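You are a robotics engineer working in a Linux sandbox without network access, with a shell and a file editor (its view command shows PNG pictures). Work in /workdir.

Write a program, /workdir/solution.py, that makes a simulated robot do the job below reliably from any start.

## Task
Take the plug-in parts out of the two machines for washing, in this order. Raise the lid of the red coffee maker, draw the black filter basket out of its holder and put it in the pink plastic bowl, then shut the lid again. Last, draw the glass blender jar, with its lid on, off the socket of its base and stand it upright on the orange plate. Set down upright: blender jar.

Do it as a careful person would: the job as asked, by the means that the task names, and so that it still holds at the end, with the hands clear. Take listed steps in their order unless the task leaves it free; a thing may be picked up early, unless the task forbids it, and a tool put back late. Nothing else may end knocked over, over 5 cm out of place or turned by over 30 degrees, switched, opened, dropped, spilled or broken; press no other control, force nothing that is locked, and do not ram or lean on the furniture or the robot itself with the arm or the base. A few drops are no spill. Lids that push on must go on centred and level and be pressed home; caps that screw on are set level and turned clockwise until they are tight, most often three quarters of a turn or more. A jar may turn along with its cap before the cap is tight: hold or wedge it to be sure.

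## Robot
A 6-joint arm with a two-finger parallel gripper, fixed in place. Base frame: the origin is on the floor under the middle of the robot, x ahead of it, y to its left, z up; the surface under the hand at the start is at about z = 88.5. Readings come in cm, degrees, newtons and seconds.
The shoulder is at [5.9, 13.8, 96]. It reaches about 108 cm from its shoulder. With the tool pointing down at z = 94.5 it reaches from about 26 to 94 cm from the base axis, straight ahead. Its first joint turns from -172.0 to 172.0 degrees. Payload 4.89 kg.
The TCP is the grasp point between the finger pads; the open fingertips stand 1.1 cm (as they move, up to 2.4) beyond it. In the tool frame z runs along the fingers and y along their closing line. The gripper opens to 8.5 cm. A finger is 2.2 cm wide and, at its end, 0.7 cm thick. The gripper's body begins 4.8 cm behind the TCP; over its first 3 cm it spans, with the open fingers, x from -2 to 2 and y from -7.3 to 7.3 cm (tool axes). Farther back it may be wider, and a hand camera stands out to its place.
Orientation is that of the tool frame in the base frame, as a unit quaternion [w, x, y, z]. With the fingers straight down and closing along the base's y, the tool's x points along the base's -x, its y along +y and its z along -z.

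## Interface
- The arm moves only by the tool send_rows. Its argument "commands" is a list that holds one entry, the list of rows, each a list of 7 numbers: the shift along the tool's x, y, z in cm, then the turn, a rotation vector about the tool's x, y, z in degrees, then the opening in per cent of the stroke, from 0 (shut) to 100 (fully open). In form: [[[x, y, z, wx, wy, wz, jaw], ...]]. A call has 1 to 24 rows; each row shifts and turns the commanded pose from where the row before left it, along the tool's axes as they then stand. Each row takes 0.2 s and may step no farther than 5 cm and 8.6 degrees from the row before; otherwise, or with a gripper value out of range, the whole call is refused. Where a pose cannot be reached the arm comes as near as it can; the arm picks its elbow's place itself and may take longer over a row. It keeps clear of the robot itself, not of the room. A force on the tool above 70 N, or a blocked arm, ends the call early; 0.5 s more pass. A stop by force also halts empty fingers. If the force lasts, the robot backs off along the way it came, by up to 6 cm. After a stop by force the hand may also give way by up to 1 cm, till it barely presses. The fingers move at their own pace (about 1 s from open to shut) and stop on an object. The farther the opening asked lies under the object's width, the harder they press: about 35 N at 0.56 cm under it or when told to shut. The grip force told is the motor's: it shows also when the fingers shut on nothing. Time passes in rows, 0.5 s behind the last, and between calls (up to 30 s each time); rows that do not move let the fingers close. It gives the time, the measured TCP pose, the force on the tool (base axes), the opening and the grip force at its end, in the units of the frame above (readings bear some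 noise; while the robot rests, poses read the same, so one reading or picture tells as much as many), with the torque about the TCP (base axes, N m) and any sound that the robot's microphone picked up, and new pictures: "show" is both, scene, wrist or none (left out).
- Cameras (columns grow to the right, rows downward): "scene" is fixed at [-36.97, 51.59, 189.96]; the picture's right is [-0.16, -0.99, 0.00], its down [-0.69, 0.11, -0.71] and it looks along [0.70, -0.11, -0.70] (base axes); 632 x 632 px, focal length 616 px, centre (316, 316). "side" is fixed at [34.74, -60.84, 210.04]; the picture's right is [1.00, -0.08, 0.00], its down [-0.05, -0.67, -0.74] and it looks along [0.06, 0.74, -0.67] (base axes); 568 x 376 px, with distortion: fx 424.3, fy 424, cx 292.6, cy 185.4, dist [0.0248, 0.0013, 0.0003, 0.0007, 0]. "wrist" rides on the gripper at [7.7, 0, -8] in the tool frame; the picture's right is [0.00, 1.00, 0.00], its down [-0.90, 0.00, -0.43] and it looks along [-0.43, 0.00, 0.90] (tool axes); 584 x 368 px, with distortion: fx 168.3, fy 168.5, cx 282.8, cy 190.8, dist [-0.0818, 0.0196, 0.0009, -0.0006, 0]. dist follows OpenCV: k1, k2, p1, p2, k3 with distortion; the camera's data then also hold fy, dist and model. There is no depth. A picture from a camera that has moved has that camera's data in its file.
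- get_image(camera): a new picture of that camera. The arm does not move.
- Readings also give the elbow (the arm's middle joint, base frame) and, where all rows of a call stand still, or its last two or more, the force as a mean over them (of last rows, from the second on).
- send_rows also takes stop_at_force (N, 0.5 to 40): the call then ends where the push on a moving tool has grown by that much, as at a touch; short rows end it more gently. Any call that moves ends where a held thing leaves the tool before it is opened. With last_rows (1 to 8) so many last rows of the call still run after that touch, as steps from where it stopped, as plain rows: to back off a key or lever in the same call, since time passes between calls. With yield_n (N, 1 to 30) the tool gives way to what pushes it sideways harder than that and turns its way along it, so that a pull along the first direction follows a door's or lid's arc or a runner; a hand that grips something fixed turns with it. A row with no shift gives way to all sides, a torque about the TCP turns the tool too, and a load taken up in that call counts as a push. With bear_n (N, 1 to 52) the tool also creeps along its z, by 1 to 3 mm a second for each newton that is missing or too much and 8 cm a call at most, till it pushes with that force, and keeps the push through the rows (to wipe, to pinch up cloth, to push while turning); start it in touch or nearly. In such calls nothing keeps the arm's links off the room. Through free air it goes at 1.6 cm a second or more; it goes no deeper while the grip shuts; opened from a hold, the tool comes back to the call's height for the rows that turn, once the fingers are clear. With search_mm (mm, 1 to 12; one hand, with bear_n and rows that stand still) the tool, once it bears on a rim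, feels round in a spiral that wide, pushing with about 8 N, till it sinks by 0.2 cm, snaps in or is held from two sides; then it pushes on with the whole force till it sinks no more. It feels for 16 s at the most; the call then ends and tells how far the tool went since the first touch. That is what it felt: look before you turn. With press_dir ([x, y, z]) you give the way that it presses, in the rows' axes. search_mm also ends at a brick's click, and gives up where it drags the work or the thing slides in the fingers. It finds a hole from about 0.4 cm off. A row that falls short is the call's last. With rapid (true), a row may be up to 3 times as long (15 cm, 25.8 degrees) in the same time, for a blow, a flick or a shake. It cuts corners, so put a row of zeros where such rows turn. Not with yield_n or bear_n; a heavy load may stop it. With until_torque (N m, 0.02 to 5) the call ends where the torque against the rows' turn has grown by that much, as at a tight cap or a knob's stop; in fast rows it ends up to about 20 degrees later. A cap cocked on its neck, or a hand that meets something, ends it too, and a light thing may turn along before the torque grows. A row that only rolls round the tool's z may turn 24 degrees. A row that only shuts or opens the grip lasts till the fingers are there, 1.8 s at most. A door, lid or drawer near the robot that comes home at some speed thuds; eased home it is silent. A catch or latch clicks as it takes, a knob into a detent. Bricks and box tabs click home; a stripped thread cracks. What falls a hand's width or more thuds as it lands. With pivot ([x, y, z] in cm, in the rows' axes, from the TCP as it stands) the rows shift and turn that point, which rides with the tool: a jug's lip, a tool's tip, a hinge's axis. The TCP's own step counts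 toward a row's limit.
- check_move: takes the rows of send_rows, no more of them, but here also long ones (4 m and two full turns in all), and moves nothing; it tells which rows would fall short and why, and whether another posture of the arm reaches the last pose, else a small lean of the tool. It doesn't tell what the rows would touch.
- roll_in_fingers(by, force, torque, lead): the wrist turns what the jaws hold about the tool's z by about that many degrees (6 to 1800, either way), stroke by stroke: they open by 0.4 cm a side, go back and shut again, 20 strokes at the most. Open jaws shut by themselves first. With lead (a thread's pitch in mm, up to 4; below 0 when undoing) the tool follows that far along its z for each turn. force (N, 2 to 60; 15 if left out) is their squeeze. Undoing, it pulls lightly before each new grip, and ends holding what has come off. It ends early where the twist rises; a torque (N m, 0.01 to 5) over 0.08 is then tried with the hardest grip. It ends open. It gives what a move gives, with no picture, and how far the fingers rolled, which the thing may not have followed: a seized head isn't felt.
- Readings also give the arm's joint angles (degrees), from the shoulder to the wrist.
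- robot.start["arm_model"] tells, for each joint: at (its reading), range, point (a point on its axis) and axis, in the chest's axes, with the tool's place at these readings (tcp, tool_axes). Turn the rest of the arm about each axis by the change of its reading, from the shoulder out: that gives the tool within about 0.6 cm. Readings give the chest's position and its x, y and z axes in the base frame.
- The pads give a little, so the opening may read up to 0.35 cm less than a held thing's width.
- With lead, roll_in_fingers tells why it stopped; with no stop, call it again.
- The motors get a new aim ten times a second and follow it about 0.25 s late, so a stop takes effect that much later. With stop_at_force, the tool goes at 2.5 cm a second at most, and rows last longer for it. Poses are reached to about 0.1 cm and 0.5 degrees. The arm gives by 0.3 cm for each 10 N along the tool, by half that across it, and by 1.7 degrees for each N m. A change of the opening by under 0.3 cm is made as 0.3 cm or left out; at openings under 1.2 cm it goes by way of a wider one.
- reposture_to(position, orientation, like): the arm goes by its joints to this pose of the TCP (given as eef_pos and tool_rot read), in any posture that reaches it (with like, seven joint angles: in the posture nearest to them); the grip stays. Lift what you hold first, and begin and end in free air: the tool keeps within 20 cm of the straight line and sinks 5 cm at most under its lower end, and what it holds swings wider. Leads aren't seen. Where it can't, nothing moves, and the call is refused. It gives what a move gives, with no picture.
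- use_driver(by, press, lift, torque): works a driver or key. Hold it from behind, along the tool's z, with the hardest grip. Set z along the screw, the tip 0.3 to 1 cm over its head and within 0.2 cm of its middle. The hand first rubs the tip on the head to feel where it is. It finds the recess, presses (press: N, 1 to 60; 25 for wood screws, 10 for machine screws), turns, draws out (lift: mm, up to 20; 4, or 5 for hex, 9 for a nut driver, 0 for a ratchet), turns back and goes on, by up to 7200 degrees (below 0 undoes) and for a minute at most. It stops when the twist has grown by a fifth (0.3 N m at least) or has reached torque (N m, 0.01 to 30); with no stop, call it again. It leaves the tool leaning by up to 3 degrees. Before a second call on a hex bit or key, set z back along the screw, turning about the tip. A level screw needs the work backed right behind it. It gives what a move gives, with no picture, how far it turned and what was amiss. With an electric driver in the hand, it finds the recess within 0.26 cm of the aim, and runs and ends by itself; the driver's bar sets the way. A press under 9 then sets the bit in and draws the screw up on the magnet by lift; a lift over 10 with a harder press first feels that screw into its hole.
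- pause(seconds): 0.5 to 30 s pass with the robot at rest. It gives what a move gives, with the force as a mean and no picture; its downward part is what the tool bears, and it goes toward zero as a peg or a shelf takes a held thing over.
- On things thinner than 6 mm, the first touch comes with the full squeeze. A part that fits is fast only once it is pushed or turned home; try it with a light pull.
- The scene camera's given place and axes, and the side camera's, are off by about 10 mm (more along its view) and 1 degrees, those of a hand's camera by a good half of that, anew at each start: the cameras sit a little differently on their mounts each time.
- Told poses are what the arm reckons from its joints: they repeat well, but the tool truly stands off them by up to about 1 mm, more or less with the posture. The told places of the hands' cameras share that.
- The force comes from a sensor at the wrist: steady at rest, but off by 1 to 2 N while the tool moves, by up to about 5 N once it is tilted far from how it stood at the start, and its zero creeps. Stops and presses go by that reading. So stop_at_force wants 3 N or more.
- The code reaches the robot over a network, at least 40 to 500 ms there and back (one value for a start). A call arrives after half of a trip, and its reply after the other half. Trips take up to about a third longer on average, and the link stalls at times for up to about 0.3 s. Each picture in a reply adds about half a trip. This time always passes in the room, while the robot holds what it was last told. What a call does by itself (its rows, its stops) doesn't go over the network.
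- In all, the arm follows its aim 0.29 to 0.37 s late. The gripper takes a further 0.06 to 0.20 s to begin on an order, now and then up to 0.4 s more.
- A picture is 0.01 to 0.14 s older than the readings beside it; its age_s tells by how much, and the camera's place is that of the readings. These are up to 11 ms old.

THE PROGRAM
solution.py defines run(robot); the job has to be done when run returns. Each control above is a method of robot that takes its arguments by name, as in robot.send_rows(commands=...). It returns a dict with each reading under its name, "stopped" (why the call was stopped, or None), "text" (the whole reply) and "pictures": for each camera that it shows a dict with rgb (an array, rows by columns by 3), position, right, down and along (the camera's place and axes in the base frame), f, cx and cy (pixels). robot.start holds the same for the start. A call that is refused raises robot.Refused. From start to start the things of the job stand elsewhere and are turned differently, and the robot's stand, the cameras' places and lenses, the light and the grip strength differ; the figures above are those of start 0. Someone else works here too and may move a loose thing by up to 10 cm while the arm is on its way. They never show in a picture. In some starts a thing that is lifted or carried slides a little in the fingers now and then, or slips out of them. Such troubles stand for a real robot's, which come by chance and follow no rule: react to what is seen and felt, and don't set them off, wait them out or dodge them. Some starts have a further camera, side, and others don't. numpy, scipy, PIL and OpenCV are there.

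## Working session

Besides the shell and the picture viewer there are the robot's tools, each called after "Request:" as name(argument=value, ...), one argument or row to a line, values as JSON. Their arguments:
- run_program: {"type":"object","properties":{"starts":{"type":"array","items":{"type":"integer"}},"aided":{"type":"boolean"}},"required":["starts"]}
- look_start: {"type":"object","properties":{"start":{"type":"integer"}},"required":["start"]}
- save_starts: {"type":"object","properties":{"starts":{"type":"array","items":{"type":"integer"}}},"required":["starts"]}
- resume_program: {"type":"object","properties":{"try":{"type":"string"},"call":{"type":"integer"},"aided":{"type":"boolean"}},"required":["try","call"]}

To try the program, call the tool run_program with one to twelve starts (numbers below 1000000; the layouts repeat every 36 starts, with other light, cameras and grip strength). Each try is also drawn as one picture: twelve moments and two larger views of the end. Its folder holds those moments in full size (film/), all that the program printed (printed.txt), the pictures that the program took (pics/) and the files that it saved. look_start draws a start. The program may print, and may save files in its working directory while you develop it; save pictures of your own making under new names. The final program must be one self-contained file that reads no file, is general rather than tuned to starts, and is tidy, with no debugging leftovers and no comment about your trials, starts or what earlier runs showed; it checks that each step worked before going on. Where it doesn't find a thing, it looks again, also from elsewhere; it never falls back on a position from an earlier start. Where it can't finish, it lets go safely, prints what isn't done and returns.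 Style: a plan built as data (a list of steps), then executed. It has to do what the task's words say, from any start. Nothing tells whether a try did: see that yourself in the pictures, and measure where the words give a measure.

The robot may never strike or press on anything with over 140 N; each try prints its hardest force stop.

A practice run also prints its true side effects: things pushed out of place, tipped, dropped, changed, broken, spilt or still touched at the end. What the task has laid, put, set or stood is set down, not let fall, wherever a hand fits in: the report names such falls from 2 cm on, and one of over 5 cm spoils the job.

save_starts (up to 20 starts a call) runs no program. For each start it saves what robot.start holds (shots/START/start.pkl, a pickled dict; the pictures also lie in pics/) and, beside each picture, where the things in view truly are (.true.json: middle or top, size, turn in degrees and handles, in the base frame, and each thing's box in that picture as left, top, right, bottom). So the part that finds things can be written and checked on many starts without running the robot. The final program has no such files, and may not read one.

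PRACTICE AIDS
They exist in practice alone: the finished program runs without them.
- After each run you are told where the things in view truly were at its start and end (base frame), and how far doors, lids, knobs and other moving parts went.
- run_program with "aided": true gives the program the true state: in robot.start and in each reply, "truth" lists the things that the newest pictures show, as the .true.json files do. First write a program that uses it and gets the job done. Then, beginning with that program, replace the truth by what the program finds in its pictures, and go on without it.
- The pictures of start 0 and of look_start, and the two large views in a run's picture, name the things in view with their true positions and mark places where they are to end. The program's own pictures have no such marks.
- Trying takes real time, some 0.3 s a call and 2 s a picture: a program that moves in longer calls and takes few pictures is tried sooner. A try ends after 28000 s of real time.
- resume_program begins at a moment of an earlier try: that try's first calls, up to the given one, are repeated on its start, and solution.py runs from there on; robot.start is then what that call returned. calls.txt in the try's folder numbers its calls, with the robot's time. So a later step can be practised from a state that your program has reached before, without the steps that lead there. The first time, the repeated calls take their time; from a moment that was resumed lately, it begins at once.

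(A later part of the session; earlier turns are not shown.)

View /workdir/dev/m1.png

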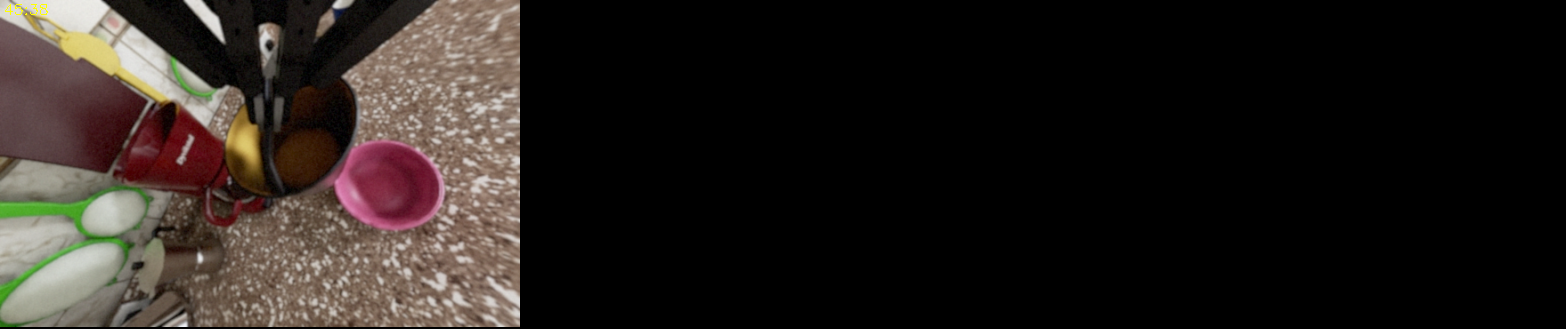

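```bash
cd /workdir; ls; ls src dev; cat dev/build.sh; cat src/e_steps.py
```

```text
dev
pics
runs
shots
solution.py
src
start0
dev:
base.py
build.sh
cal0.py
cal1.py
cam.py
col.py
crops.py
ed.py
fault_move.py
fits.py
g1.py
geo.py
geo2.py
geo3.py
geo4.py
geo5.py
geo6.py
geo7.py
harness.py
lib.py
m1.png
m2.png
m_scene0.png
m_wrist0.png
meas.py
mock.py
mock2.py
mont.py
mover.py
py
sh.py
show.py
src_pinch
src_v24
t1.py
t2.py
t3.py
t4.py
t5.py
t6.py
t7.py
t8.py
tab.py
tab2.py
x1.py
x10.py
x11.py
x12.py
x2.py
x3.py
x4.py
x5.py
x6.py
x7.py
x8.py
x9.py

src:
a_geometry.py
b_camera.py
c_shapes.py
d_arm.py
e_steps.py
f_plan.py
#!/bin/bash
cd /workdir
if [ "$1" = final ]; then cat src/[a-z]_*.py > solution.py; else cat src/[a-z]_*.py dev/harness.py > solution.py; fi
python -c "import ast;ast.parse(open('solution.py').read())" && wc -l solution.py
# ---------------------------------------------------------------- finding the things

Target = namedtuple("Target", "name shape good_fit")
HOLDER = Target("coffee maker", holder_shape, 0.45)
BLENDER = Target("blender", blender_shape, 0.45)
BOWL = Target("bowl", bowl_shape, 0.4)
FILLED_BOWL = Target("bowl", filled_bowl_shape, 0.35)
PLATE = Target("plate", plate_shape, 0.4)

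LOOKOUT_Z = 120.5


class Job:
    """The arm, and what is known about the things so far."""

    def __init__(self, robot):
        self.arm = Arm(robot)
        self.places = {}
        self.machine = None
        self.lid_home = False
        self.empty_moment = np.zeros(3)
        self.let_go = None  # how to set down and release what the hand has, while it has something

    def bearing_of(self, place):
        return float(bearing(place - self.arm.linkage.foot))

    def near_base(self, azimuth, radius, z, pitch, roll=0.0):
        """A pose close to the robot, with the tool raised outwards."""
        return Pose(self.arm.linkage.foot + radius * heading(azimuth) + z * UP, tool_axes(azimuth, pitch, roll))

    def swing_to(self, azimuth, radius, z, pitch, roll=0.0):
        """Poses that lead round the robot to one close to it."""
        start = self.bearing_of(self.arm.pose.place)
        count = int(abs(azimuth - start) // 45)
        on_the_way = np.linspace(start, azimuth, count + 2)[1:-1]
        return ([self.near_base(a, 54, 123, 36) for a in on_the_way]
                + [self.near_base(azimuth, radius, z, pitch, roll)])

    def turn_towards(self, target):
        """Draw the open hand in, above the things and under the cupboards, and swing it to the target's side."""
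        self.arm.move(*self.swing_to(self.bearing_of(self.places[target]), 56, 123.5, 43), jaw=OPEN)

    def lookouts_over(self, target, asides):
        """Poses from which the camera looks down at a thing on the counter, from so far to its left."""
        place = self.places[target]
        distance = np.linalg.norm(place - self.arm.linkage.foot)
        radius, pitch = (np.interp(distance, [40, 70], ends) for ends in ([48, 55], [0, 30]))
        return [self.near_base(self.bearing_of(place) + np.degrees(aside / radius), radius, LOOKOUT_Z, pitch)
                for aside in asides]

    def spot(self, target, views, near, reach, views_needed=1.0):
        """Note where the views show the target; tells whether they do."""
        place, fit = locate(target.shape, views, near, reach, views_needed)
        if fit >= target.good_fit:
            self.places[target] = place
        return fit >= target.good_fit

    def find(self, target, lookouts, views_needed=0.4, step=2.5):
        """Look for the target round its last place, from one lookout after the other."""
        for pose in lookouts:
            if self.arm.strain(pose) < 15:
                view = self.arm.look(pose, step=step)
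                if self.spot(target, [view], self.places[target], 14, views_needed):
                    return self.places[target]
        raise Trouble(f"the {target.name} is not to be seen")


def facing(place, yaw, distance, z, pitch):
    """A pose at a distance from a place, with the tool raised towards it."""
    return Pose(place - distance * heading(yaw) + z * UP, tool_axes(yaw, pitch))


def survey(job):
    """Sweep the counter with the wrist camera, and more widely for what is still missing."""
    arm = job.arm
    arm.move(arm.at_height(120), jaw=OPEN)
    here = job.bearing_of(arm.pose.place)
    arm.move(job.near_base(here, 48, 122, 35))
    way = 1 if here < 0 else -1
    sweeps = [[(-40, 133, 64, 0), (0, 133, 64, 0), (40, 133, 64, 0), (25, 120, 20, 35), (-25, 120, 20, -35)],
              [(-60, 120, 22, 0), (-20, 129, 55, 0), (20, 129, 55, 0), (60, 120, 22, 0)],
              [(70, 133, 64, 0), (0, 120, 10, 0), (-70, 133, 64, 0)]]
    for sweep in sweeps:
        for azimuth, z, pitch, roll in sweep:
            arm.look(*job.swing_to(way * azimuth, 52 if pitch > 45 else 44, z, pitch, roll))
        arm.calibrate()
        for target, views_needed in ((HOLDER, 1.5), (BLENDER, 1.5), (BOWL, 0.7), (PLATE, 0.7)):
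            job.spot(target, arm.views, arm.linkage.foot + 30 * heading(0), 90, views_needed)
        if all_found(job):
            return


def all_found(job):
    return all(target in job.places for target in (HOLDER, BLENDER, BOWL, PLATE))


def look_round(job, target, asides, distance, z, pitch):
    """Look at a machine from several sides, homing in on it; gives the views, or none if it isn't there."""
    arm, views = job.arm, []
    job.turn_towards(target)
    for aside in asides:
        rough = job.places[target]
        views.append(arm.look(facing(rough, job.bearing_of(rough) + aside, distance, z, pitch)))
        job.spot(target, views if len(views) > 1 else arm.views, rough, 14)
    arm.calibrate()
    return views if job.spot(target, views, job.places[target], 5) else []


# ---------------------------------------------------------------- the coffee maker's lid

def measure_coffee_maker(job):
    """Look at the machine from both sides and from its front, for its axis and its heading."""
    arm = job.arm
    views = look_round(job, HOLDER, (-22, 25, 0), 22, 129.5, 54)
    if not views:
        raise Trouble("the coffee maker is not to be seen")
    side, fit = logo_side(views, job.places[HOLDER])
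    if fit < 0.4:
        raise Trouble("the coffee maker's front is not to be seen")
    views.append(arm.look(front_lookout(CoffeeMaker(job.places[HOLDER], side + 180))))
    job.spot(HOLDER, views, job.places[HOLDER], 2)
    side, _ = logo_side(views, job.places[HOLDER])
    job.machine = CoffeeMaker(job.places[HOLDER], side + 180)


def is_measured(job):
    return job.machine is not None


def front_lookout(machine):
    return Pose(machine.ahead(14, 126), tool_axes(machine.yaw - 5, 62))


def see_lid(job):
    """The angle and sideways offset of the lid; both are 0 if it does not stand up."""
    machine = job.machine
    view = job.arm.look(Pose(machine.ahead(12, 136), tool_axes(machine.yaw - 3, 82)), jaw=OPEN)
    angle, offset = machine.raised_lid(view)
    return (angle, offset) if machine.lid_shows(view, angle) else (0.0, 0.0)


def raise_lid(job):
    """Put the shut fingertips under the lid's tab and push it up along its arc."""
    arm, machine = job.arm, job.machine
    axes = tool_axes(machine.yaw - 8, 80)

    def under(angle, along):
        return with_tip(machine.on_lid(angle, along, -0.3), axes, [-FINGER_HALF_WIDTH, 0, FINGERTIP])

    arm.move(front_lookout(machine), under(-1, 25), jaw=SHUT)
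    arm.move(under(-1, 20.7), step=1, feel=6)
    arc = [under(angle, np.interp(angle, [5, 14], [20.7, 19.3])) for angle in np.linspace(2, 79, 21)]
    arm.move(*arc, step=2, feel=10)
    arm.move(arm.shifted(-4 * machine.back))


def lid_is_up(job):
    angle, _ = see_lid(job)
    return angle > 70


def pull_lid_forward(job, angle, offset):
    """Pinch the tab by its sides and draw the lid half way down, where the fingers get behind it."""
    arm, machine = job.arm, job.machine
    axes = tool_axes(machine.yaw, 85)

    def at_tab(angle, short=1.1):
        return with_tip(machine.on_lid(angle, 21.0, 0, offset), axes, [0, 0, short])

    arm.move(at_tab(angle, 8), jaw=85)
    arm.move(at_tab(angle), step=1.5, feel=6)
    job.let_go = leave_tab
    arm.grip(49)
    with suppress(Slipped):
        arm.move(*map(at_tab, np.linspace(angle, 45, 10)[1:]), step=1.5, feel=15)
    leave_tab(job)


def leave_tab(job):
    job.let_go = None
    job.arm.grip(85)
    job.arm.move(job.arm.shifted(-5 * job.machine.back))


def shut_lid(job):
    """Bring the lid down along its arc with the shut fingertips and ease it home."""
    arm, machine = job.arm, job.machine
    job.turn_towards(HOLDER)
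    angle, offset = see_lid(job)
    if angle > 48:
        pull_lid_forward(job, angle, offset)
        angle, _ = see_lid(job)
        if angle > 50:
            raise Trouble("the lid did not come forward")
    axes, tip = tool_axes(machine.yaw - 5, 78), np.array([FINGER_HALF_WIDTH, 0, FINGERTIP])

    def over(angle, along=20.0):
        return with_tip(machine.on_lid(angle, along, 0.4), axes, tip)

    arm.move(over(44, 27), jaw=SHUT)
    arm.move(over(54, 24), over(54), step=2, feel=8)
    arm.move(*map(over, np.linspace(50, 6, 12)), step=2, feel=8)
    touched = arm.move(over(-3), step=0.15, feel=5)
    job.lid_home = touched and (arm.pose.place + arm.pose.axes @ tip)[2] < HINGE_Z + 1.2
    arm.move(arm.shifted(3 * UP), front_lookout(machine))


def lid_is_shut(job):
    return job.lid_home and see_lid(job)[0] == 0


# ---------------------------------------------------------------- the filter basket

BAIL_IN_FINGERS = np.array([0, 0, 1.0])


def across_bail(machine, bail, pitch):
    """Tool axes that lean away from the raised lid and close across the bail, the camera left or in front."""
    fingers = tool_axes(machine.yaw, pitch)[:, 2]
    closing = unit(np.cross(fingers, heading(bail)))
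    if np.cross(closing, fingers) @ heading(machine.yaw + 125) < 0:
        closing = -closing
    return np.column_stack([np.cross(closing, fingers), closing, fingers])


def see_bail(job):
    """The direction of the basket's bail in the holder; None if it shows there from no lookout."""
    arm, machine = job.arm, job.machine
    in_front = Pose(machine.ahead(10, 131), tool_axes(machine.yaw, 58))
    job.turn_towards(HOLDER)
    arm.move(in_front)
    for distance, z, pitch in ((0, 124.5, 40), (2, 126, 45)):
        view = arm.look(Pose(machine.ahead(distance, z), tool_axes(machine.yaw, pitch)))
        bail, fit = bail_lie([view], machine.axis)
        if fit > 0.3:
            return bail
    arm.move(in_front)
    job.turn_towards(BOWL)
    return None


def draw_basket(job, bail):
    """Take the basket by its bail and draw it out of the holder, clear of the raised lid."""
    arm, machine = job.arm, job.machine

    def at_bail(pitch, rise=0.0, ahead=0.0):
        return with_tip(machine.ahead(ahead, BAIL_Z + rise), across_bail(machine, bail, pitch), BAIL_IN_FINGERS)

    arm.move(at_bail(42, 7, 2.5), at_bail(30, 3.5, 2), jaw=SLIM)
    arm.move(at_bail(30), step=1, feel=6)
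    job.let_go = put_basket_down
    if not 0.3 < arm.grip(SHUT) < 1.2:
        raise Slipped("the fingers missed the bail")
    arm.move(at_bail(30, 4), at_bail(38, 7, 1), at_bail(52, 11.8, 2.5), step=1.5, feel=10)
    arm.move(at_bail(52, 11.8, 17), step=2.5)
    axes = across_bail(machine, bail, 30)
    return Load(axes, BAIL_IN_FINGERS - BAIL_HEIGHT * axes.T @ UP)


def basket_over(job, basket, height, aside=0.0):
    """The pose with the basket at this height over the bowl, or aside so that the camera looks past it."""
    return basket.at(job.places[BOWL] + (BOWL_FLOOR + height) * UP - aside * basket.camera_side)


def turned_for_bowl(job, basket):
    """The basket swung round as far as suits the arm over the bowl."""
    def cost(swing):
        turned = basket.swung(swing)
        return job.arm.strain(basket_over(job, turned, 19, 8), basket_over(job, turned, 0)) + abs(swing) / 10

    return basket.swung(min(range(-100, 41, 20), key=cost))


def lower_basket(job, basket):
    """Carry the basket over the bowl, wherever that now stands, and set it down in it."""
    arm, over_bowl = job.arm, partial(basket_over, job, basket)
    job.find(BOWL, [over_bowl(19, aside) for aside in (8, 18, -4)])
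    for _ in range(4):
        aim = job.places[BOWL]
        arm.move(over_bowl(14), step=2.5)
        seen = job.find(BOWL, [over_bowl(8), over_bowl(14, 8), over_bowl(19, 18)])
        if np.linalg.norm(seen - aim) > 2:
            continue
        arm.move(over_bowl(8), step=2)
        if not arm.move(over_bowl(2.5), step=1, feel=4):
            arm.move(over_bowl(-1.5), step=0.3, feel=3)
        if arm.pose.place[2] < over_bowl(2.5).place[2]:
            return
        arm.move(arm.shifted(8 * UP), step=2)
    raise Trouble("the basket does not go down into the bowl")


def leave_bail(job):
    arm = job.arm
    job.let_go = None
    arm.grip(SLIM)
    arm.move(arm.shifted(-4 * arm.pose.axes[:, 2]), step=1, feel=4)


def put_basket_down(job):
    """Lower the basket, if it is still held, onto whatever is under it."""
    arm = job.arm
    if arm.grip(SHUT) > 0.3:
        arm.move(arm.at_height(COUNTER + 6), step=0.5, feel=5)
    leave_bail(job)


def move_basket(job):
    bail = see_bail(job)
    if bail is not None:
        lower_basket(job, turned_for_bowl(job, draw_basket(job, bail)))
        leave_bail(job)
        job.arm.move(job.arm.at_height(LOOKOUT_Z))


def basket_is_in_bowl(job):
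    """The bowl's rim shows all round the basket, which hides its floor."""
    for pose in job.lookouts_over(BOWL, (0, 12, -12)):
        view = job.arm.look(pose, jaw=OPEN)
        if job.spot(FILLED_BOWL, [view], job.places[BOWL], 12, 0.5):
            job.places[BOWL] = job.places[FILLED_BOWL]
            if bowl_is_covered(view, job.places[BOWL]):
                return True
    return False


# ---------------------------------------------------------------- the blender jar

# The jar is too heavy to be pinched by its handle. Both fingers go through the handle, one above
# the other, and spread: the jar then hangs on the upper finger and leans against the lower one.
HOOK_Z, HOOK_PITCH, HOOK_SKEW = 117.4, 80, 3
HOOK_INSIDE_BAR, HOOK_SLACK, SPREAD = 2.3, 0.4, 75
FREE_LEAN, LOADED_LEAN = 3, 7.5
JAR_WEIGHT, JAR_MOMENT = 9.4, 0.55
CARRY_HEIGHT, CARRY_TILT, GENTLY = 12, 12, 1.5


def hook_axes(axes, lean):
    """The tool's axes for the hook, with the heading and the side of the camera that these axes have."""
    camera_left = np.cross(axes[:, 2], axes[:, 0])[2] > 0
    return tool_axes(bearing(axes[:, 2]), HOOK_PITCH, (90 - lean) * (1 if camera_left else -1))


def hook_jar(job, views):
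    """Put the fingers through the jar's handle and spread them; gives the load and where its foot is."""
    arm = job.arm
    handle, fit = handle_side(views, job.places[BLENDER])
    if fit < 0.25:
        raise Trouble("the jar's handle is not to be seen")
    side = np.sign(wrap(handle - job.bearing_of(job.places[BLENDER])))
    yaw = handle - side * (90 - HOOK_SKEW)
    bar = job.places[BLENDER] + BAR_RADIUS * heading(handle)

    def in_handle(depth, rise=0.0, lean=FREE_LEAN):
        place = bar - HOOK_INSIDE_BAR * heading(handle) + depth * heading(yaw) + (HOOK_Z + rise) * UP
        return Pose(place, tool_axes(yaw, HOOK_PITCH, side * (90 - lean)))

    arm.move(in_handle(-17, 6), jaw=SLIM)
    for depth in (-12, -6):
        views.append(arm.look(in_handle(depth), step=2.5))
        bars = grid(bar, 1.0, 0.05)
        bar, _ = peak(bars, bar_fit(views, bars))
    if bar_fit(views[-1:], bar[None])[0] < 0.15:
        arm.move(in_handle(-17, 6), step=2.5)
        raise Trouble("the jar's handle is not where it was")
    arm.move(in_handle(-5), step=1)
    job.let_go = slide_out_of_handle
    if arm.move(in_handle(-0.7), step=0.4, feel=5) and apart(arm.pose, in_handle(-0.7))[0] > 1:
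        raise Trouble("the fingers met the jar's handle")
    job.let_go = leave_handle
    arm.grip(SPREAD)
    arm.move(in_handle(0), step=0.3, feel=6)
    hooked = in_handle(0, HOOK_SLACK, LOADED_LEAN)
    foot = bar - BAR_RADIUS * heading(handle) + JAR_FOOT_Z * UP
    return Load(hooked.axes, hooked.axes.T @ (foot - hooked.place)), foot


def draw_jar(job, jar, foot):
    """Lift the jar straight off its socket, lean it back on the hand and draw it away from its base."""
    arm = job.arm
    arm.weigh()
    job.empty_moment = arm.pose.axes.T @ arm.moment
    job.let_go = partial(return_jar, seated=jar.at(foot - HOOK_SLACK * UP))
    arm.move(jar.at(foot), step=0.2, feel=25)
    if arm.move(jar.at(foot + 2.5 * UP), step=0.4, feel=25):
        raise Trouble("the jar does not come off its socket")
    weigh_jar(job)
    job.let_go = put_jar_down
    leaning = jar.tilted(CARRY_TILT)
    arm.move(leaning.at(foot + 4.5 * UP), step=0.8)
    arm.move(leaning.at(foot + 4.5 * UP - 15 * jar.forward), step=GENTLY)


def return_jar(job, seated):
    job.arm.move(seated, step=0.3, feel=2 * JAR_WEIGHT)
    leave_handle(job)


def weigh_jar(job):
    """Make sure by its twist on the hand that the jar hangs there; gives the upward force on the tool."""
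    arm = job.arm
    force = arm.weigh()
    if abs((arm.pose.axes.T @ arm.moment - job.empty_moment)[2]) < JAR_MOMENT / 2:
        job.let_go = leave_handle
        raise Slipped("the jar is not on the fingers")
    return force


def jar_over(job, jar, heights, ahead=0.0, aside=0.0):
    """Poses with the jar at these heights over the plate, turned to suit the arm and to spare the bowl."""
    def poses(swing):
        turned = jar.swung(swing)
        place = job.places[PLATE] + ahead * turned.forward + aside * turned.camera_side
        return [turned.tilted(CARRY_TILT if height >= CARRY_HEIGHT else 0).at(place + (PLATE_FLOOR + height) * UP)
                for height in heights]

    def cost(swing):
        way = poses(swing)
        wrist = way[-1].place - WRIST_BEHIND * way[-1].axes[:, 2]
        to_bowl = np.linalg.norm(level(wrist) - job.places[BOWL]) if min(heights) < 10 else np.inf
        turning = apart(job.arm.pose, way[0])[1]
        return job.arm.strain(*way) + 2 * max(30 - to_bowl, 0) + turning / 10

    return poses(min(range(-90, 46, 5), key=cost))


def look_past_jar(job, jar):
    """Look for the plate from round about its last place, with the jar in the hand."""
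    lookouts = (jar_over(job, jar, [CARRY_HEIGHT - 1], ahead, aside)[0]
                for ahead, aside in ((-9, -3), (-2, -12), (-18, -8), (-12, 9), (0, 0)))
    with suppress(Trouble):
        job.find(PLATE, lookouts, 0.3, GENTLY)


def plate_is_under_jar(job):
    """Whether the plate still shows where it was last seen."""
    aim = job.places[PLATE]
    return job.spot(PLATE, [job.arm.look()], aim, 14, 0.2) and np.linalg.norm(job.places[PLATE] - aim) < 1.5


def land_jar(job):
    """Go down until the jar touches, and on until its weight has left the fingers."""
    arm = job.arm
    hanging = weigh_jar(job)
    lowest = COUNTER + HOOK_Z - JAR_FOOT_Z - 0.5
    arm.move(arm.at_height(lowest), step=0.25, feel=5)
    while arm.weigh() - hanging < 0.8 * JAR_WEIGHT and arm.pose.place[2] > lowest:
        arm.move(arm.shifted(-0.2 * UP))


def lower_jar(job, jar):
    """Carry the jar over the plate, wherever that now stands, and set it down on it."""
    arm = job.arm
    for attempt in range(4):
        if attempt:
            look_past_jar(job, jar)
        high, low, _ = jar_over(job, jar, [CARRY_HEIGHT, 3, 0])
        arm.move(high, step=GENTLY)
        arm.move(low, step=1)
        if plate_is_under_jar(job):
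            land_jar(job)
            if plate_is_under_jar(job):
                return
            arm.move(low, step=0.4)
        arm.move(high, step=GENTLY)
    raise Trouble("the plate does not show under the jar")


def leave_handle(job):
    """Ease the fingers off the standing jar's handle, then take them out."""
    arm = job.arm
    job.let_go = slide_out_of_handle
    forward = unit(level(arm.pose.axes[:, 2]))
    eased = Pose(arm.pose.place - 0.2 * UP - 0.6 * forward, hook_axes(arm.pose.axes, FREE_LEAN))
    arm.move(eased, step=0.3, feel=6)
    slide_out_of_handle(job)


def slide_out_of_handle(job):
    """Bring the fingers together and draw them back, feeling for the way where they catch."""
    arm = job.arm
    arm.grip(SLIM)
    forward, outward = (unit(level(arm.pose.axes[:, i])) for i in (2, 0))
    out = arm.shifted(-5 * forward)
    for nudge in (0.3, -0.6, 0.3):
        if not arm.move(out, step=0.4, feel=4):
            job.let_go = None
            arm.move(arm.shifted(6 * outward + 4 * UP), step=1, feel=5)
            return
        arm.move(arm.shifted(0.2 * forward + nudge * outward), step=0.3)
        out = Pose(out.place + nudge * outward, out.axes)
    raise Trouble("the fingers do not come out of the jar's handle")


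def put_jar_down(job):
    """Stand the jar on whatever is under it."""
    arm = job.arm
    arm.move(Pose(arm.pose.place, hook_axes(arm.pose.axes, LOADED_LEAN)), step=1)
    land_jar(job)
    leave_handle(job)


def rise_beside_jar(job):
    """Go up till the hand can pass over the standing jar."""
    arm = job.arm
    forward = unit(level(arm.pose.axes[:, 2]))
    lowered = turn(np.cross(UP, forward), 15) @ arm.pose.axes
    arm.move(Pose(level(arm.pose.place) + 10 * forward + 125 * UP, lowered), step=2.5)


def move_jar(job):
    job.turn_towards(PLATE)
    job.find(PLATE, job.lookouts_over(PLATE, (0, -16, 10)), 0.6, step=4)
    views = look_round(job, BLENDER, (28, 4, -20), 20, 133, 64)
    if views:
        jar, foot = hook_jar(job, views)
        draw_jar(job, jar, foot)
        lower_jar(job, jar)
        leave_handle(job)
        rise_beside_jar(job)


def jar_is_on_plate(job):
    """The upright jar and the plate show, the one well within the other."""
    arm, plate, views = job.arm, job.places[PLATE], []
    job.turn_towards(PLATE)
    for pose in job.lookouts_over(PLATE, (-19, -25, -14)):
        views.append(arm.look(pose))
        jar, fit = locate(standing_jar_shape, views, plate, 2, 0.7)
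        if fit > 0.4 and job.spot(PLATE, views, plate, 8, 0.4):
            if np.linalg.norm(jar - job.places[PLATE]) < PLATE_RADIUS - COLLAR_RADIUS:
                return True
    return False
```

```bash
cd /workdir; cat src/d_arm.py src/f_plan.py; cat dev/fault_move.py; cat dev/ed.py
```

```text
# ---------------------------------------------------------------- the arm

Pose = namedtuple("Pose", "place axes")
JOINTS = [0, 1, 3, 4, 5, 6]
FINGERTIP, FINGER_HALF_WIDTH, WRIST_BEHIND = 2.4, 1.1, 24.2
SHUT, SLIM, OPEN = 0, 30, 100


class Slipped(Trouble):
    """What was held has left the fingers."""


class FellShort(Trouble):
    """The arm does not reach where it was sent."""


def with_tip(point, axes, tip):
    """The pose that brings this point of the tool (tool axes) to a point of the room."""
    return Pose(point - axes @ np.asarray(tip, float), axes)


class Load(namedtuple("Load", "axes foot")):
    """A thing in the hand: the tool's axes in which it is upright, and its foot in those axes."""

    def at(self, point):
        return with_tip(point, self.axes, self.foot)

    @property
    def forward(self):
        return unit(level(self.axes[:, 2]))

    @property
    def camera_side(self):
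        return unit(level(self.axes[:, 0]))

    def swung(self, angle):
        return Load(turn(UP, angle) @ self.axes, self.foot)

    def tilted(self, angle):
        """With the fingers raised by this angle."""
        return Load(turn(np.cross(self.forward, UP), angle) @ self.axes, self.foot)


def between(start, end, share):
    swing = Rotation.from_matrix(start.axes.T @ end.axes).as_rotvec()
    return Pose(start.place + share * (end.place - start.place),
                start.axes @ Rotation.from_rotvec(share * swing).as_matrix())


def apart(start, end):
    return (np.linalg.norm(end.place - start.place),
            np.degrees(Rotation.from_matrix(start.axes.T @ end.axes).magnitude()))


class Linkage:
    """The arm's geometry, to tell beforehand how comfortably it reaches a pose."""

    def __init__(self, start):
        model = start["arm_model"]
        chest, chest_axes = np.array(start["chest position"]), np.array(start["chest axes"]).T
        self.zero = np.array(model["at"])[JOINTS]
        self.low, self.high = np.array(model["range"])[JOINTS].T
        self.points = np.array(model["point"])[JOINTS] @ chest_axes.T + chest
        self.directions = unit(np.array(model["axis"])[JOINTS]) @ chest_axes.T
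        tool = Rotation.from_matrix(chest_axes @ np.array(model["tool_axes"]).T).as_matrix()
        self.tool = Pose(chest_axes @ np.array(model["tcp"]) + chest, tool)
        self.foot = level(self.points[0])

    def forward(self, joints):
        """The tool's pose, and how it changes with each joint."""
        axes, shift, points, directions = np.eye(3), np.zeros(3), [], []
        for point, direction, angle in zip(self.points, self.directions, joints - self.zero):
            points.append(axes @ point + shift)
            directions.append(axes @ direction)
            swing = cv2.Rodrigues(direction * np.radians(angle))[0]
            axes, shift = axes @ swing, shift + axes @ (point - swing @ point)
        pose = Pose(axes @ self.tool.place + shift, axes @ self.tool.axes)
        return pose, np.vstack([np.cross(directions, pose.place - points).T, 30 * np.array(directions).T])

    def solve(self, goal, joints):
        for _ in range(40):
            pose, slope = self.forward(joints)
            miss = np.concatenate([goal.place - pose.place, 30 * cv2.Rodrigues(goal.axes @ pose.axes.T)[0].ravel()])
            if np.linalg.norm(miss) < 0.05:
                return joints
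            change = np.degrees(np.linalg.solve(slope.T @ slope + 0.5 * np.eye(6), slope.T @ miss))
            joints = np.clip(joints + change * min(1, 20 / np.abs(change).max()), self.low, self.high)
        return None

    def strain(self, joints, poses):
        """How far into the margins of its joints the arm gets on straight ways through the poses."""
        worst, start = 0.0, self.forward(joints)[0]
        for end in poses:
            for share in np.linspace(0.2, 1, 5):
                joints = self.solve(between(start, end, share), joints)
                if joints is None:
                    return np.inf
                waist, shoulder, elbow, tilt, wrist, roll = joints
                to_body = [-98 - waist, np.interp(waist, [20, 40, 75, 120], [-36, -15, -11, 5]) - shoulder]
                over = [(-18 - shoulder) / 2, (elbow - 138) / 2, 28 - elbow, tilt - 262,
                        abs(wrist - 90) - 50, abs(roll) - 150, *np.multiply(to_body, 2)]
                worst = max(worst, np.sum(np.maximum(over, 0)))
            start = end
        return worst


class Arm:
    """Straight moves, the grip and the wrist camera."""

    def __init__(self, robot):
        self.robot, self.linkage = robot, Linkage(robot.start)
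        self.jaw, self.mount, self.views = OPEN, np.zeros(6), []
        self.read(robot.start)

    def read(self, reply):
        w, x, y, z = reply["tool_rot"]
        self.pose = Pose(np.array(reply["eef_pos"], float), Rotation.from_quat([x, y, z, w]).as_matrix())
        self.joints = np.array(reply["joint angles"], float)[JOINTS]
        self.force = np.array(reply.get("mean force") or reply["wrist_force"], float)
        self.moment, self.width = np.array(reply["moment"], float), reply["width"]

    def shifted(self, shift):
        return Pose(self.pose.place + shift, self.pose.axes)

    def at_height(self, z):
        return Pose(level(self.pose.place) + z * UP, self.pose.axes)

    def strain(self, *poses):
        return self.linkage.strain(self.joints, poses)

    def send(self, rows, **options):
        reply = self.robot.send_rows(commands=[[[*map(float, row), float(self.jaw)] for row in rows]], **options)
        self.read(reply)
        if "left the tool" in (reply["stopped"] or ""):
            raise Slipped("what was held has left the fingers")
        return reply

    def move(self, *poses, step=4.0, feel=None, jaw=None):
        """Go straight through the poses, step cm a row. With feel, stop at a touch of that force and tell so."""
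        if jaw is not None:
            self.jaw = jaw
        rows, here = [], self.pose
        for goal in poses:
            distance, angle = apart(here, goal)
            count = int(np.ceil(max(distance / step, angle / min(7.0, 2.5 * step), 1e-3)))
            way = [between(here, goal, i / count) for i in range(count + 1)]
            rows += [np.concatenate([a.axes.T @ (b.place - a.place),
                                     Rotation.from_matrix(a.axes.T @ b.axes).as_rotvec(degrees=True)])
                     for a, b in zip(way, way[1:])]
            here = goal
        for first in range(0, len(rows), 24):
            reply = self.send(rows[first:first + 24], **({"stop_at_force": feel} if feel else {}))
            if feel and "force" in (reply["stopped"] or ""):
                return True
            if reply["stopped"]:
                raise Trouble(f"the arm was {reply['stopped']}")
            if "out of reach" in reply["text"]:
                break
        distance, angle = apart(self.pose, here)
        if distance > 2 or angle > 5:
            raise FellShort("the arm fell short of its goal")
        return False

    def grip(self, jaw):
        """Set the opening in per cent; gives the width at which the fingers came to rest."""
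        self.jaw = jaw
        self.send([np.zeros(6)])
        return self.width

    def weigh(self):
        """Stand still for a steady reading; gives the upward force on the tool."""
        self.send([np.zeros(6)] * 3)
        return self.force[2]

    def look(self, *poses, jaw=None, step=4.0):
        """The wrist camera's view, after going through the poses as far as the arm gets."""
        with suppress(FellShort):
            self.move(*poses, jaw=jaw, step=step)
        view = View(self.send([np.zeros(6)], show="wrist")["pictures"]["wrist"])
        view.shift(self.mount)
        if self.jaw == OPEN:
            self.views.append(view)
        return view

    def calibrate(self):
        self.mount = mount_offset(self.views[-20:])
        for view in self.views:
            view.shift(self.mount)


# ---------------------------------------------------------------- the plan

Step = namedtuple("Step", "name act worked tries")

PLAN = [
    Step("find the machines, the bowl and the plate", survey, all_found, 2),
    Step("measure the coffee maker", measure_coffee_maker, is_measured, 2),
    Step("raise the coffee maker's lid", raise_lid, lid_is_up, 3),
    Step("put the filter basket in the bowl", move_basket, basket_is_in_bowl, 5),
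    Step("shut the coffee maker's lid", shut_lid, lid_is_shut, 3),
    Step("stand the blender jar on the plate", move_jar, jar_is_on_plate, 4),
]


def free_hand(job):
    """Set down and let go of what is still held, then back away; tells whether the hand is free."""
    arm = job.arm
    for _ in range(3):
        with suppress(Trouble, arm.robot.Refused):
            if job.let_go:
                job.let_go(job)
            if arm.pose.place[2] < LOOKOUT_Z:
                arm.move(arm.shifted(-3 * arm.pose.axes[:, 2]), step=1, feel=6)
                arm.move(arm.at_height(LOOKOUT_Z + 3), step=1.5, feel=6)
            break
    return job.let_go is None


def carry_out(job, step):
    """Try a step until its check passes; tells whether it did."""
    for _ in range(step.tries):
        try:
            step.act(job)
            if step.worked(job):
                return True
            print(f"{step.name}: the check shows that it did not work")
        except (Trouble, job.arm.robot.Refused) as trouble:
            print(f"{step.name}: {trouble}")
            if not free_hand(job):
                break
    return False


def run(robot):
    job = Job(robot)
    for number, step in enumerate(PLAN):
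        if not carry_out(job, step):
            print("Not done: " + "; ".join(left.name for left in PLAN[number:]))
            return
        print(f"Done: {step.name}")

# fault: the remembered places are 10 cm off, as if the bowl and the plate had been moved
_ANG = {47: (0, 0), 48: (180, 180), 49: (90, 90), 50: (-90, -90)}
def _angles(job):
    key = int(round(job.places[PLATE][0])), int(round(job.places[PLATE][1]))
    table = {(43, 7): (0, 0), (58, 21): (180, 180), (59, 36): (-90, -90), (53, 10): (90, 90), (34, -22): (0, -45), (19, 42): (135, 45)}
    return min(table.items(), key=lambda kv: np.hypot(kv[0][0] - key[0], kv[0][1] - key[1]))[1]
_tfb, _lj, _seen = turned_for_bowl, lower_jar, {}
def turned_for_bowl(job, basket):
    _seen.setdefault('a', _angles(job))
    if 'b' not in _seen: _seen['b'] = 1; job.places[BOWL] = job.places[BOWL] + 10 * heading(_seen['a'][0]); print('bowl belief', _seen['a'][0])
    return _tfb(job, basket)
def lower_jar(job, jar):
    if 'p' not in _seen: _seen['p'] = 1; job.places[PLATE] = job.places[PLATE] + 10 * heading(_seen['a'][1]); print('plate belief', _seen['a'][1])
    return _lj(job, jar)
def sub(f,a,b):
    f='/workdir/'+f; s=open(f).read(); assert s.count(a)>=1,(f,a); open(f,'w').write(s.replace(a,b))
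def fun(f,name,new):
    """replace a top-level def (or a method, if new is indented)"""
    import re
    f='/workdir/'+f; s=open(f).read(); ind=re.match(' *',new).group()
    a=s.index('\n'+ind+'def '+name+'(')+1
    m=re.search(r'\n\n+(?= {0,%d}\S)'%len(ind),s[a:])
    b=a+m.start() if m else len(s.rstrip('\n'))
    open(f,'w').write(s[:a]+new.rstrip('\n')+s[b:])
```

```bash
cd /workdir; cat dev/mock2.py; cat dev/harness.py; ls runs | tail -20
```

```text
import lib,sys,json,glob,pickle,io,contextlib,numpy as np
from lib import *
from geo import layouts,hand
np.set_printoptions(precision=1,suppress=True,linewidth=170)
class FakeView:
    def __init__(s,*a): pass
    def shift(s,o): pass
class Mock:
    class Refused(Exception): pass
    def __init__(s,l,move=(0,0)):
        s.l=l; s.start=l['d']; s.k=Linkage(l['d']); s.q=s.k.zero.copy(); s.pose=s.k.tool; s.w=8.5; s.rec=[]; s.held=None; s.lid=8.8; s.down=0; s.hook=0; s.P=level(np.array(l['th']['plastic plate']['centre'])); s.n=0
        s.O=l['O']; s.J=l['W'](6.5,49,0); s.bar=s.J+9.4*heading(l['yaw']+108); s.cm=CoffeeMaker(s.O,l['yaw']+6); s.t=0
    def links(s,p,z):
        k=s.k; axes,shift,P=np.eye(3),np.zeros(3),[]
        for point,direction,angle in zip(k.points,k.directions,s.q-k.zero):
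            P.append(axes@point+shift); sw=cv2.Rodrigues(direction*np.radians(angle))[0]; axes,shift=axes@sw,shift+axes@(point-sw@point)
        C=s.l['L'](np.array([p-26*z,P[4],P[3]])); r=np.array([5.5,7,7])
        corner=np.min(np.hypot(np.maximum(79-C[:,1],0),np.maximum(136.2-C[:,2],0))-r)
        Q=(C-[-4.5,61.5,114.3])@turn(UP,38); mw=np.min(np.linalg.norm(np.c_[np.maximum(-Q[:,0],0),np.maximum(-Q[:,1],0),np.maximum(Q[:,2],0)],axis=1)-r)
        B=s.l['L'](np.array(s.l['th']['plastic bowl']['centre'])); bowl=np.min(np.hypot(np.maximum(np.linalg.norm((C-B)[:,:2],axis=1)-7.7,0),np.maximum(C[:,2]-97.5,0))-r)
        return corner,mw,bowl,np.min(C[:,2]-r)-88.5
    def send_rows(s,commands,stop_at_force=None,show=None):
        stop=None; s.n+=1; f=sys._getframe(1); names=[]
        while f: names.append(f.f_code.co_name); f=f.f_back
        who=[n for n in names if n not in('send','move','look','grip','weigh','find','<listcomp>','weigh_jar','look_round','turn_towards')][0]
        for r in commands[0]:
            assert np.linalg.norm(r[:3])<=5 and np.linalg.norm(r[3:6])<=8.6
            p=s.pose.place+s.pose.axes@r[:3]; R=s.pose.axes@Rotation.from_rotvec(r[3:6],degrees=True).as_matrix(); s.pose=Pose(p,R); s.t+=.2
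            s.w=r[6]*.085
            if r[6]>0: s.held=None
            elif np.linalg.norm(p-s.O-118*UP)<1.5 and s.lid>70: s.held='b'
            if s.held: s.w=.57
            if r[6]==75 and (s.hook or np.linalg.norm(p-s.bar-117.4*UP)<3): s.hook=1
            else: s.hook=0
            if who=='raise_lid': s.lid=79.5
            if who=='pull_lid_forward': s.lid=43
            q=s.k.solve(s.pose,s.q); ok=q is not None
            if ok and (q[0]<-105 or (q[4]>151 and q[3]>243) or q[2]>160 or q[1]<np.interp(q[0],[25,30,35,45,75,120],[-60,-31,-21,-17,-15,3])): s.body=getattr(s,'body',set())|{(who,int(q[0]/3)*3,int(q[1]/3)*3)}
            dq=np.abs(q-s.q).max() if ok else 0; s.q=q if ok else s.q
            z=R[:,2]; top=max(p[2]-29.8*z[2]+3.9*np.hypot(*z[:2]),p[2]-24.2*z[2]+4)
            P=s.l['L'](hand(max(s.w/2,.0))@R.T+p); cyl=lambda x,y,r,h:np.hypot(np.maximum(np.hypot(P[:,0]-x,P[:,1]-y)-r,0),np.maximum(P[:,2]-h,0)).min()
            Q=(P-[-4.5,61.5,114.3])@turn(UP,38); mw=np.min(np.linalg.norm(np.c_[np.maximum(-Q[:,0],0),np.maximum(-Q[:,1],0),np.maximum(Q[:,2],0)],axis=1))
            s.hi=max(getattr(s,'hi',0),(96+42.5*np.cos(np.radians(s.q[1]))+39.2*np.cos(np.radians(s.q[1]+s.q[2]))+6.7)*(who!='survey')); s.rec.append((who,[ok,dq,*s.q,top+1000*0,cyl(0,0,9,122.5 if s.lid>1 else 119.5),cyl(*s.l['L'](s.P)[:2],6.5,115.6) if who in('jar_is_on_plate','rise_beside_jar') else cyl(6.5,49,6.5,128.5),cyl(4,24.7,6,109),mw,*s.links(p,z)]))
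            if stop_at_force and r[:3]@R[2]<0:
                if who=='shut_lid' and (p+R@[1.1,0,2.4])[2]<119.2: stop='force'; s.lid=0
                if s.held=='b' and p[2]<99.3: stop='force'
                if s.hook and p[2]<104.9 and who=='land_jar': stop='force'
            if stop: break
        hang=s.hook and s.pose.place[2]>104.9 and (s.pose.place[2]>117.8 or np.linalg.norm(level(s.pose.place)-s.bar)>5)
        x,y,z,w=Rotation.from_matrix(s.pose.axes).as_quat(); q=s.q
        return {'eef_pos':s.pose.place.tolist(),'tool_rot':[w,x,y,z],'wrist_force':[0,0,-9.4*hang],'moment':(.55*hang*s.pose.axes[:,2]).tolist(),'width':s.w,'joint angles':[q[0],q[1],0,*q[2:]],'stopped':stop,'text':'','pictures':{'wrist':None}}
def trial(l,shift=np.zeros(3)):
    m=Mock(l); tc=lambda n:level(np.array(l['th'][n]['centre']))+turn(UP,l['yaw'])@shift
    m.P=tc('plastic plate')
    def locate(shape,views,mid,reach,need=1):
        n=shape.__name__
        return {'holder_shape':m.O,'blender_shape':m.J,'bowl_shape':tc('plastic bowl'),'filled_bowl_shape':tc('plastic bowl'),'basket_shape':tc('plastic bowl')}.get(n,tc('plastic plate')),.9
    lib.locate=locate; lib.bowl_is_covered=lambda v,m:True; lib.View=FakeView; lib.mount_offset=lambda v:np.zeros(6); lib.logo_side=lambda v,a:(l['yaw']+186,1); lib.handle_side=lambda v,a:(l['yaw']+108,1)
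    lib.bail_lie=lambda v,a:((l['yaw']+96)%180,1); lib.bar_fit=lambda v,b:1-np.linalg.norm(b-m.bar,axis=1)
    lib.CoffeeMaker.raised_lid=lambda s,v:(m.lid,0); lib.CoffeeMaker.lid_shows=lambda s,v,a:a>25
    out=io.StringIO()
    with contextlib.redirect_stdout(out): lib.run(m)
    return m,[x for x in out.getvalue().split('\n') if x and not x.startswith('Done')]
if __name__=='__main__':
    Ls=layouts(); A={}; sh=np.array([*map(float,sys.argv[1:3]),0.]) if len(sys.argv)>2 else np.zeros(3)
    for l in Ls:
        m,msg=trial(l,sh); bad=sorted({w for w,r in m.rec if not r[0]})
        if msg or bad or hasattr(m,'body'): print(l['s'],bad,msg[:3],list(getattr(m,'body',[]))[:4])
        if m.hi>152.5: print(l['s'],'hi',m.hi,m.q)
        for w,r in m.rec: A.setdefault(w,[]).append(r+[l['s']])
    print('calls',m.n,'t',m.t); print('%22s'%'','dq, q1 q2 q3 q4 q5 q6 ranges, top, hand: cm/blender/moka/microwave; links: corner/microwave/bowl/counter')
    for w,r in A.items():
        r=np.array(r,float); print('%22s'%w,'%3.0f'%r[:,1].max(),' '.join('%4.0f..%-4.0f'%(r[:,i].min(),r[:,i].max()) for i in range(2,8)),'%.1f'%r[:,8].max(),r[:,9:17].min(0))


# ================================================================ practice harness
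import pickle as _pickle, sys as _sys
_TRACE = []
def _where():
    f, names = _sys._getframe(2), []
    while f:
        n = f.f_code.co_name
        if n not in ('send', 'send_rows', 'run', '_run', 'carry_out', '<lambda>', '<module>', 'wrapped', '<listcomp>') and f.f_globals is globals(): names.append(n if len(names) else n); last = f
        f = f.f_back
    return '<'.join(names[:3])
def _fmt(x):
    if isinstance(x, (tuple, list)): return '(' + ' '.join(_fmt(y) for y in x) + ')'
    if isinstance(x, np.ndarray): return '[' + ' '.join('%.2f' % y for y in x.ravel()) + ']'
    return '%.2f' % x if isinstance(x, (float, np.floating)) else str(x)
def _wrap(fn, name):
    def wrapped(*a, **k):
        out = fn(*a, **k)
        _TRACE.append('      = %s %s %s' % (name, getattr(a[0], '__name__', ''), _fmt(out)))
        return out
    return wrapped
for _n in ('locate', 'logo_side', 'handle_side', 'bail_lie', 'mount_offset', 'peak_bar'):
    if _n in globals(): globals()[_n] = _wrap(globals()[_n], _n)
CoffeeMaker.raised_lid = _wrap(CoffeeMaker.raised_lid, 'lid')
CoffeeMaker.lid_shows = _wrap(CoffeeMaker.lid_shows, 'shows')
class _Spy:
    def __init__(s, robot):
        s.robot, s.start, s.Refused, s.log, s.n, s.last = robot, robot.start, robot.Refused, [], 0, {}
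        s.truth(robot.start)
    def truth(s, r):
        for t in r.get('truth') or []:
            key = {k: t[k] for k in ('centre', 'yaw', 'tilt', 'now') if k in t}
            if t['name'] in ('plastic bowl', 'plastic plate', 'filter basket', 'blender jar', 'blender base', 'coffee maker', 'coffee maker lid', 'blender lid') and s.last.get(t['name']) != key:
                s.last[t['name']] = key; _TRACE.append('      TRUE %s %s' % (t['name'], ' '.join(str(v) for v in key.values())))
    def note(s, r, k):
        s.n += 1; w = _where(); q = np.array(r['joint angles'])[JOINTS].round().astype(int)
        heard = [l for l in r['text'].split('\n') if 'sound' in l or 'heard' in l or 'out of reach' in l]
        _TRACE.append('%d %.0fs %s p%s F%s M%s w%.2f q%s %s %s %s' % (s.n, r['t'], w, r['eef_pos'], r.get('mean force') or r['wrist_force'], r['moment'], r['width'], q.tolist(), 'feel%s' % k['stop_at_force'] if 'stop_at_force' in k else '', (r['stopped'] or '')[:60], ' '.join(heard)))
        if r.get('pictures'): s.log.append(dict(tag=str(s.n), where=w, r=dict(r))); s.truth(r)
        return r
    def send_rows(s, **k): return s.note(s.robot.send_rows(**k), k)
    def get_image(s, **k): return s.note(s.robot.get_image(**k), k)
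    def __getattr__(s, n): return getattr(s.robot, n)
_run = run
def run(robot):
    spy = _Spy(robot)
    try: _run(spy)
    finally:
        open('trace.txt', 'w').write('\n'.join(_TRACE).replace(', ', ' ') + '\n'); _pickle.dump(spy.log, open('log.pkl', 'wb'))
024_start49
024_start50
025_start52
025_start53
025_start54
025_start55
025_start56
025_start57
025_start58
025_start59
025_start60
025_start61
025_start62
025_start63
026_start38
026_start45
026_start47
026_start48
026_start49
026_start50
```

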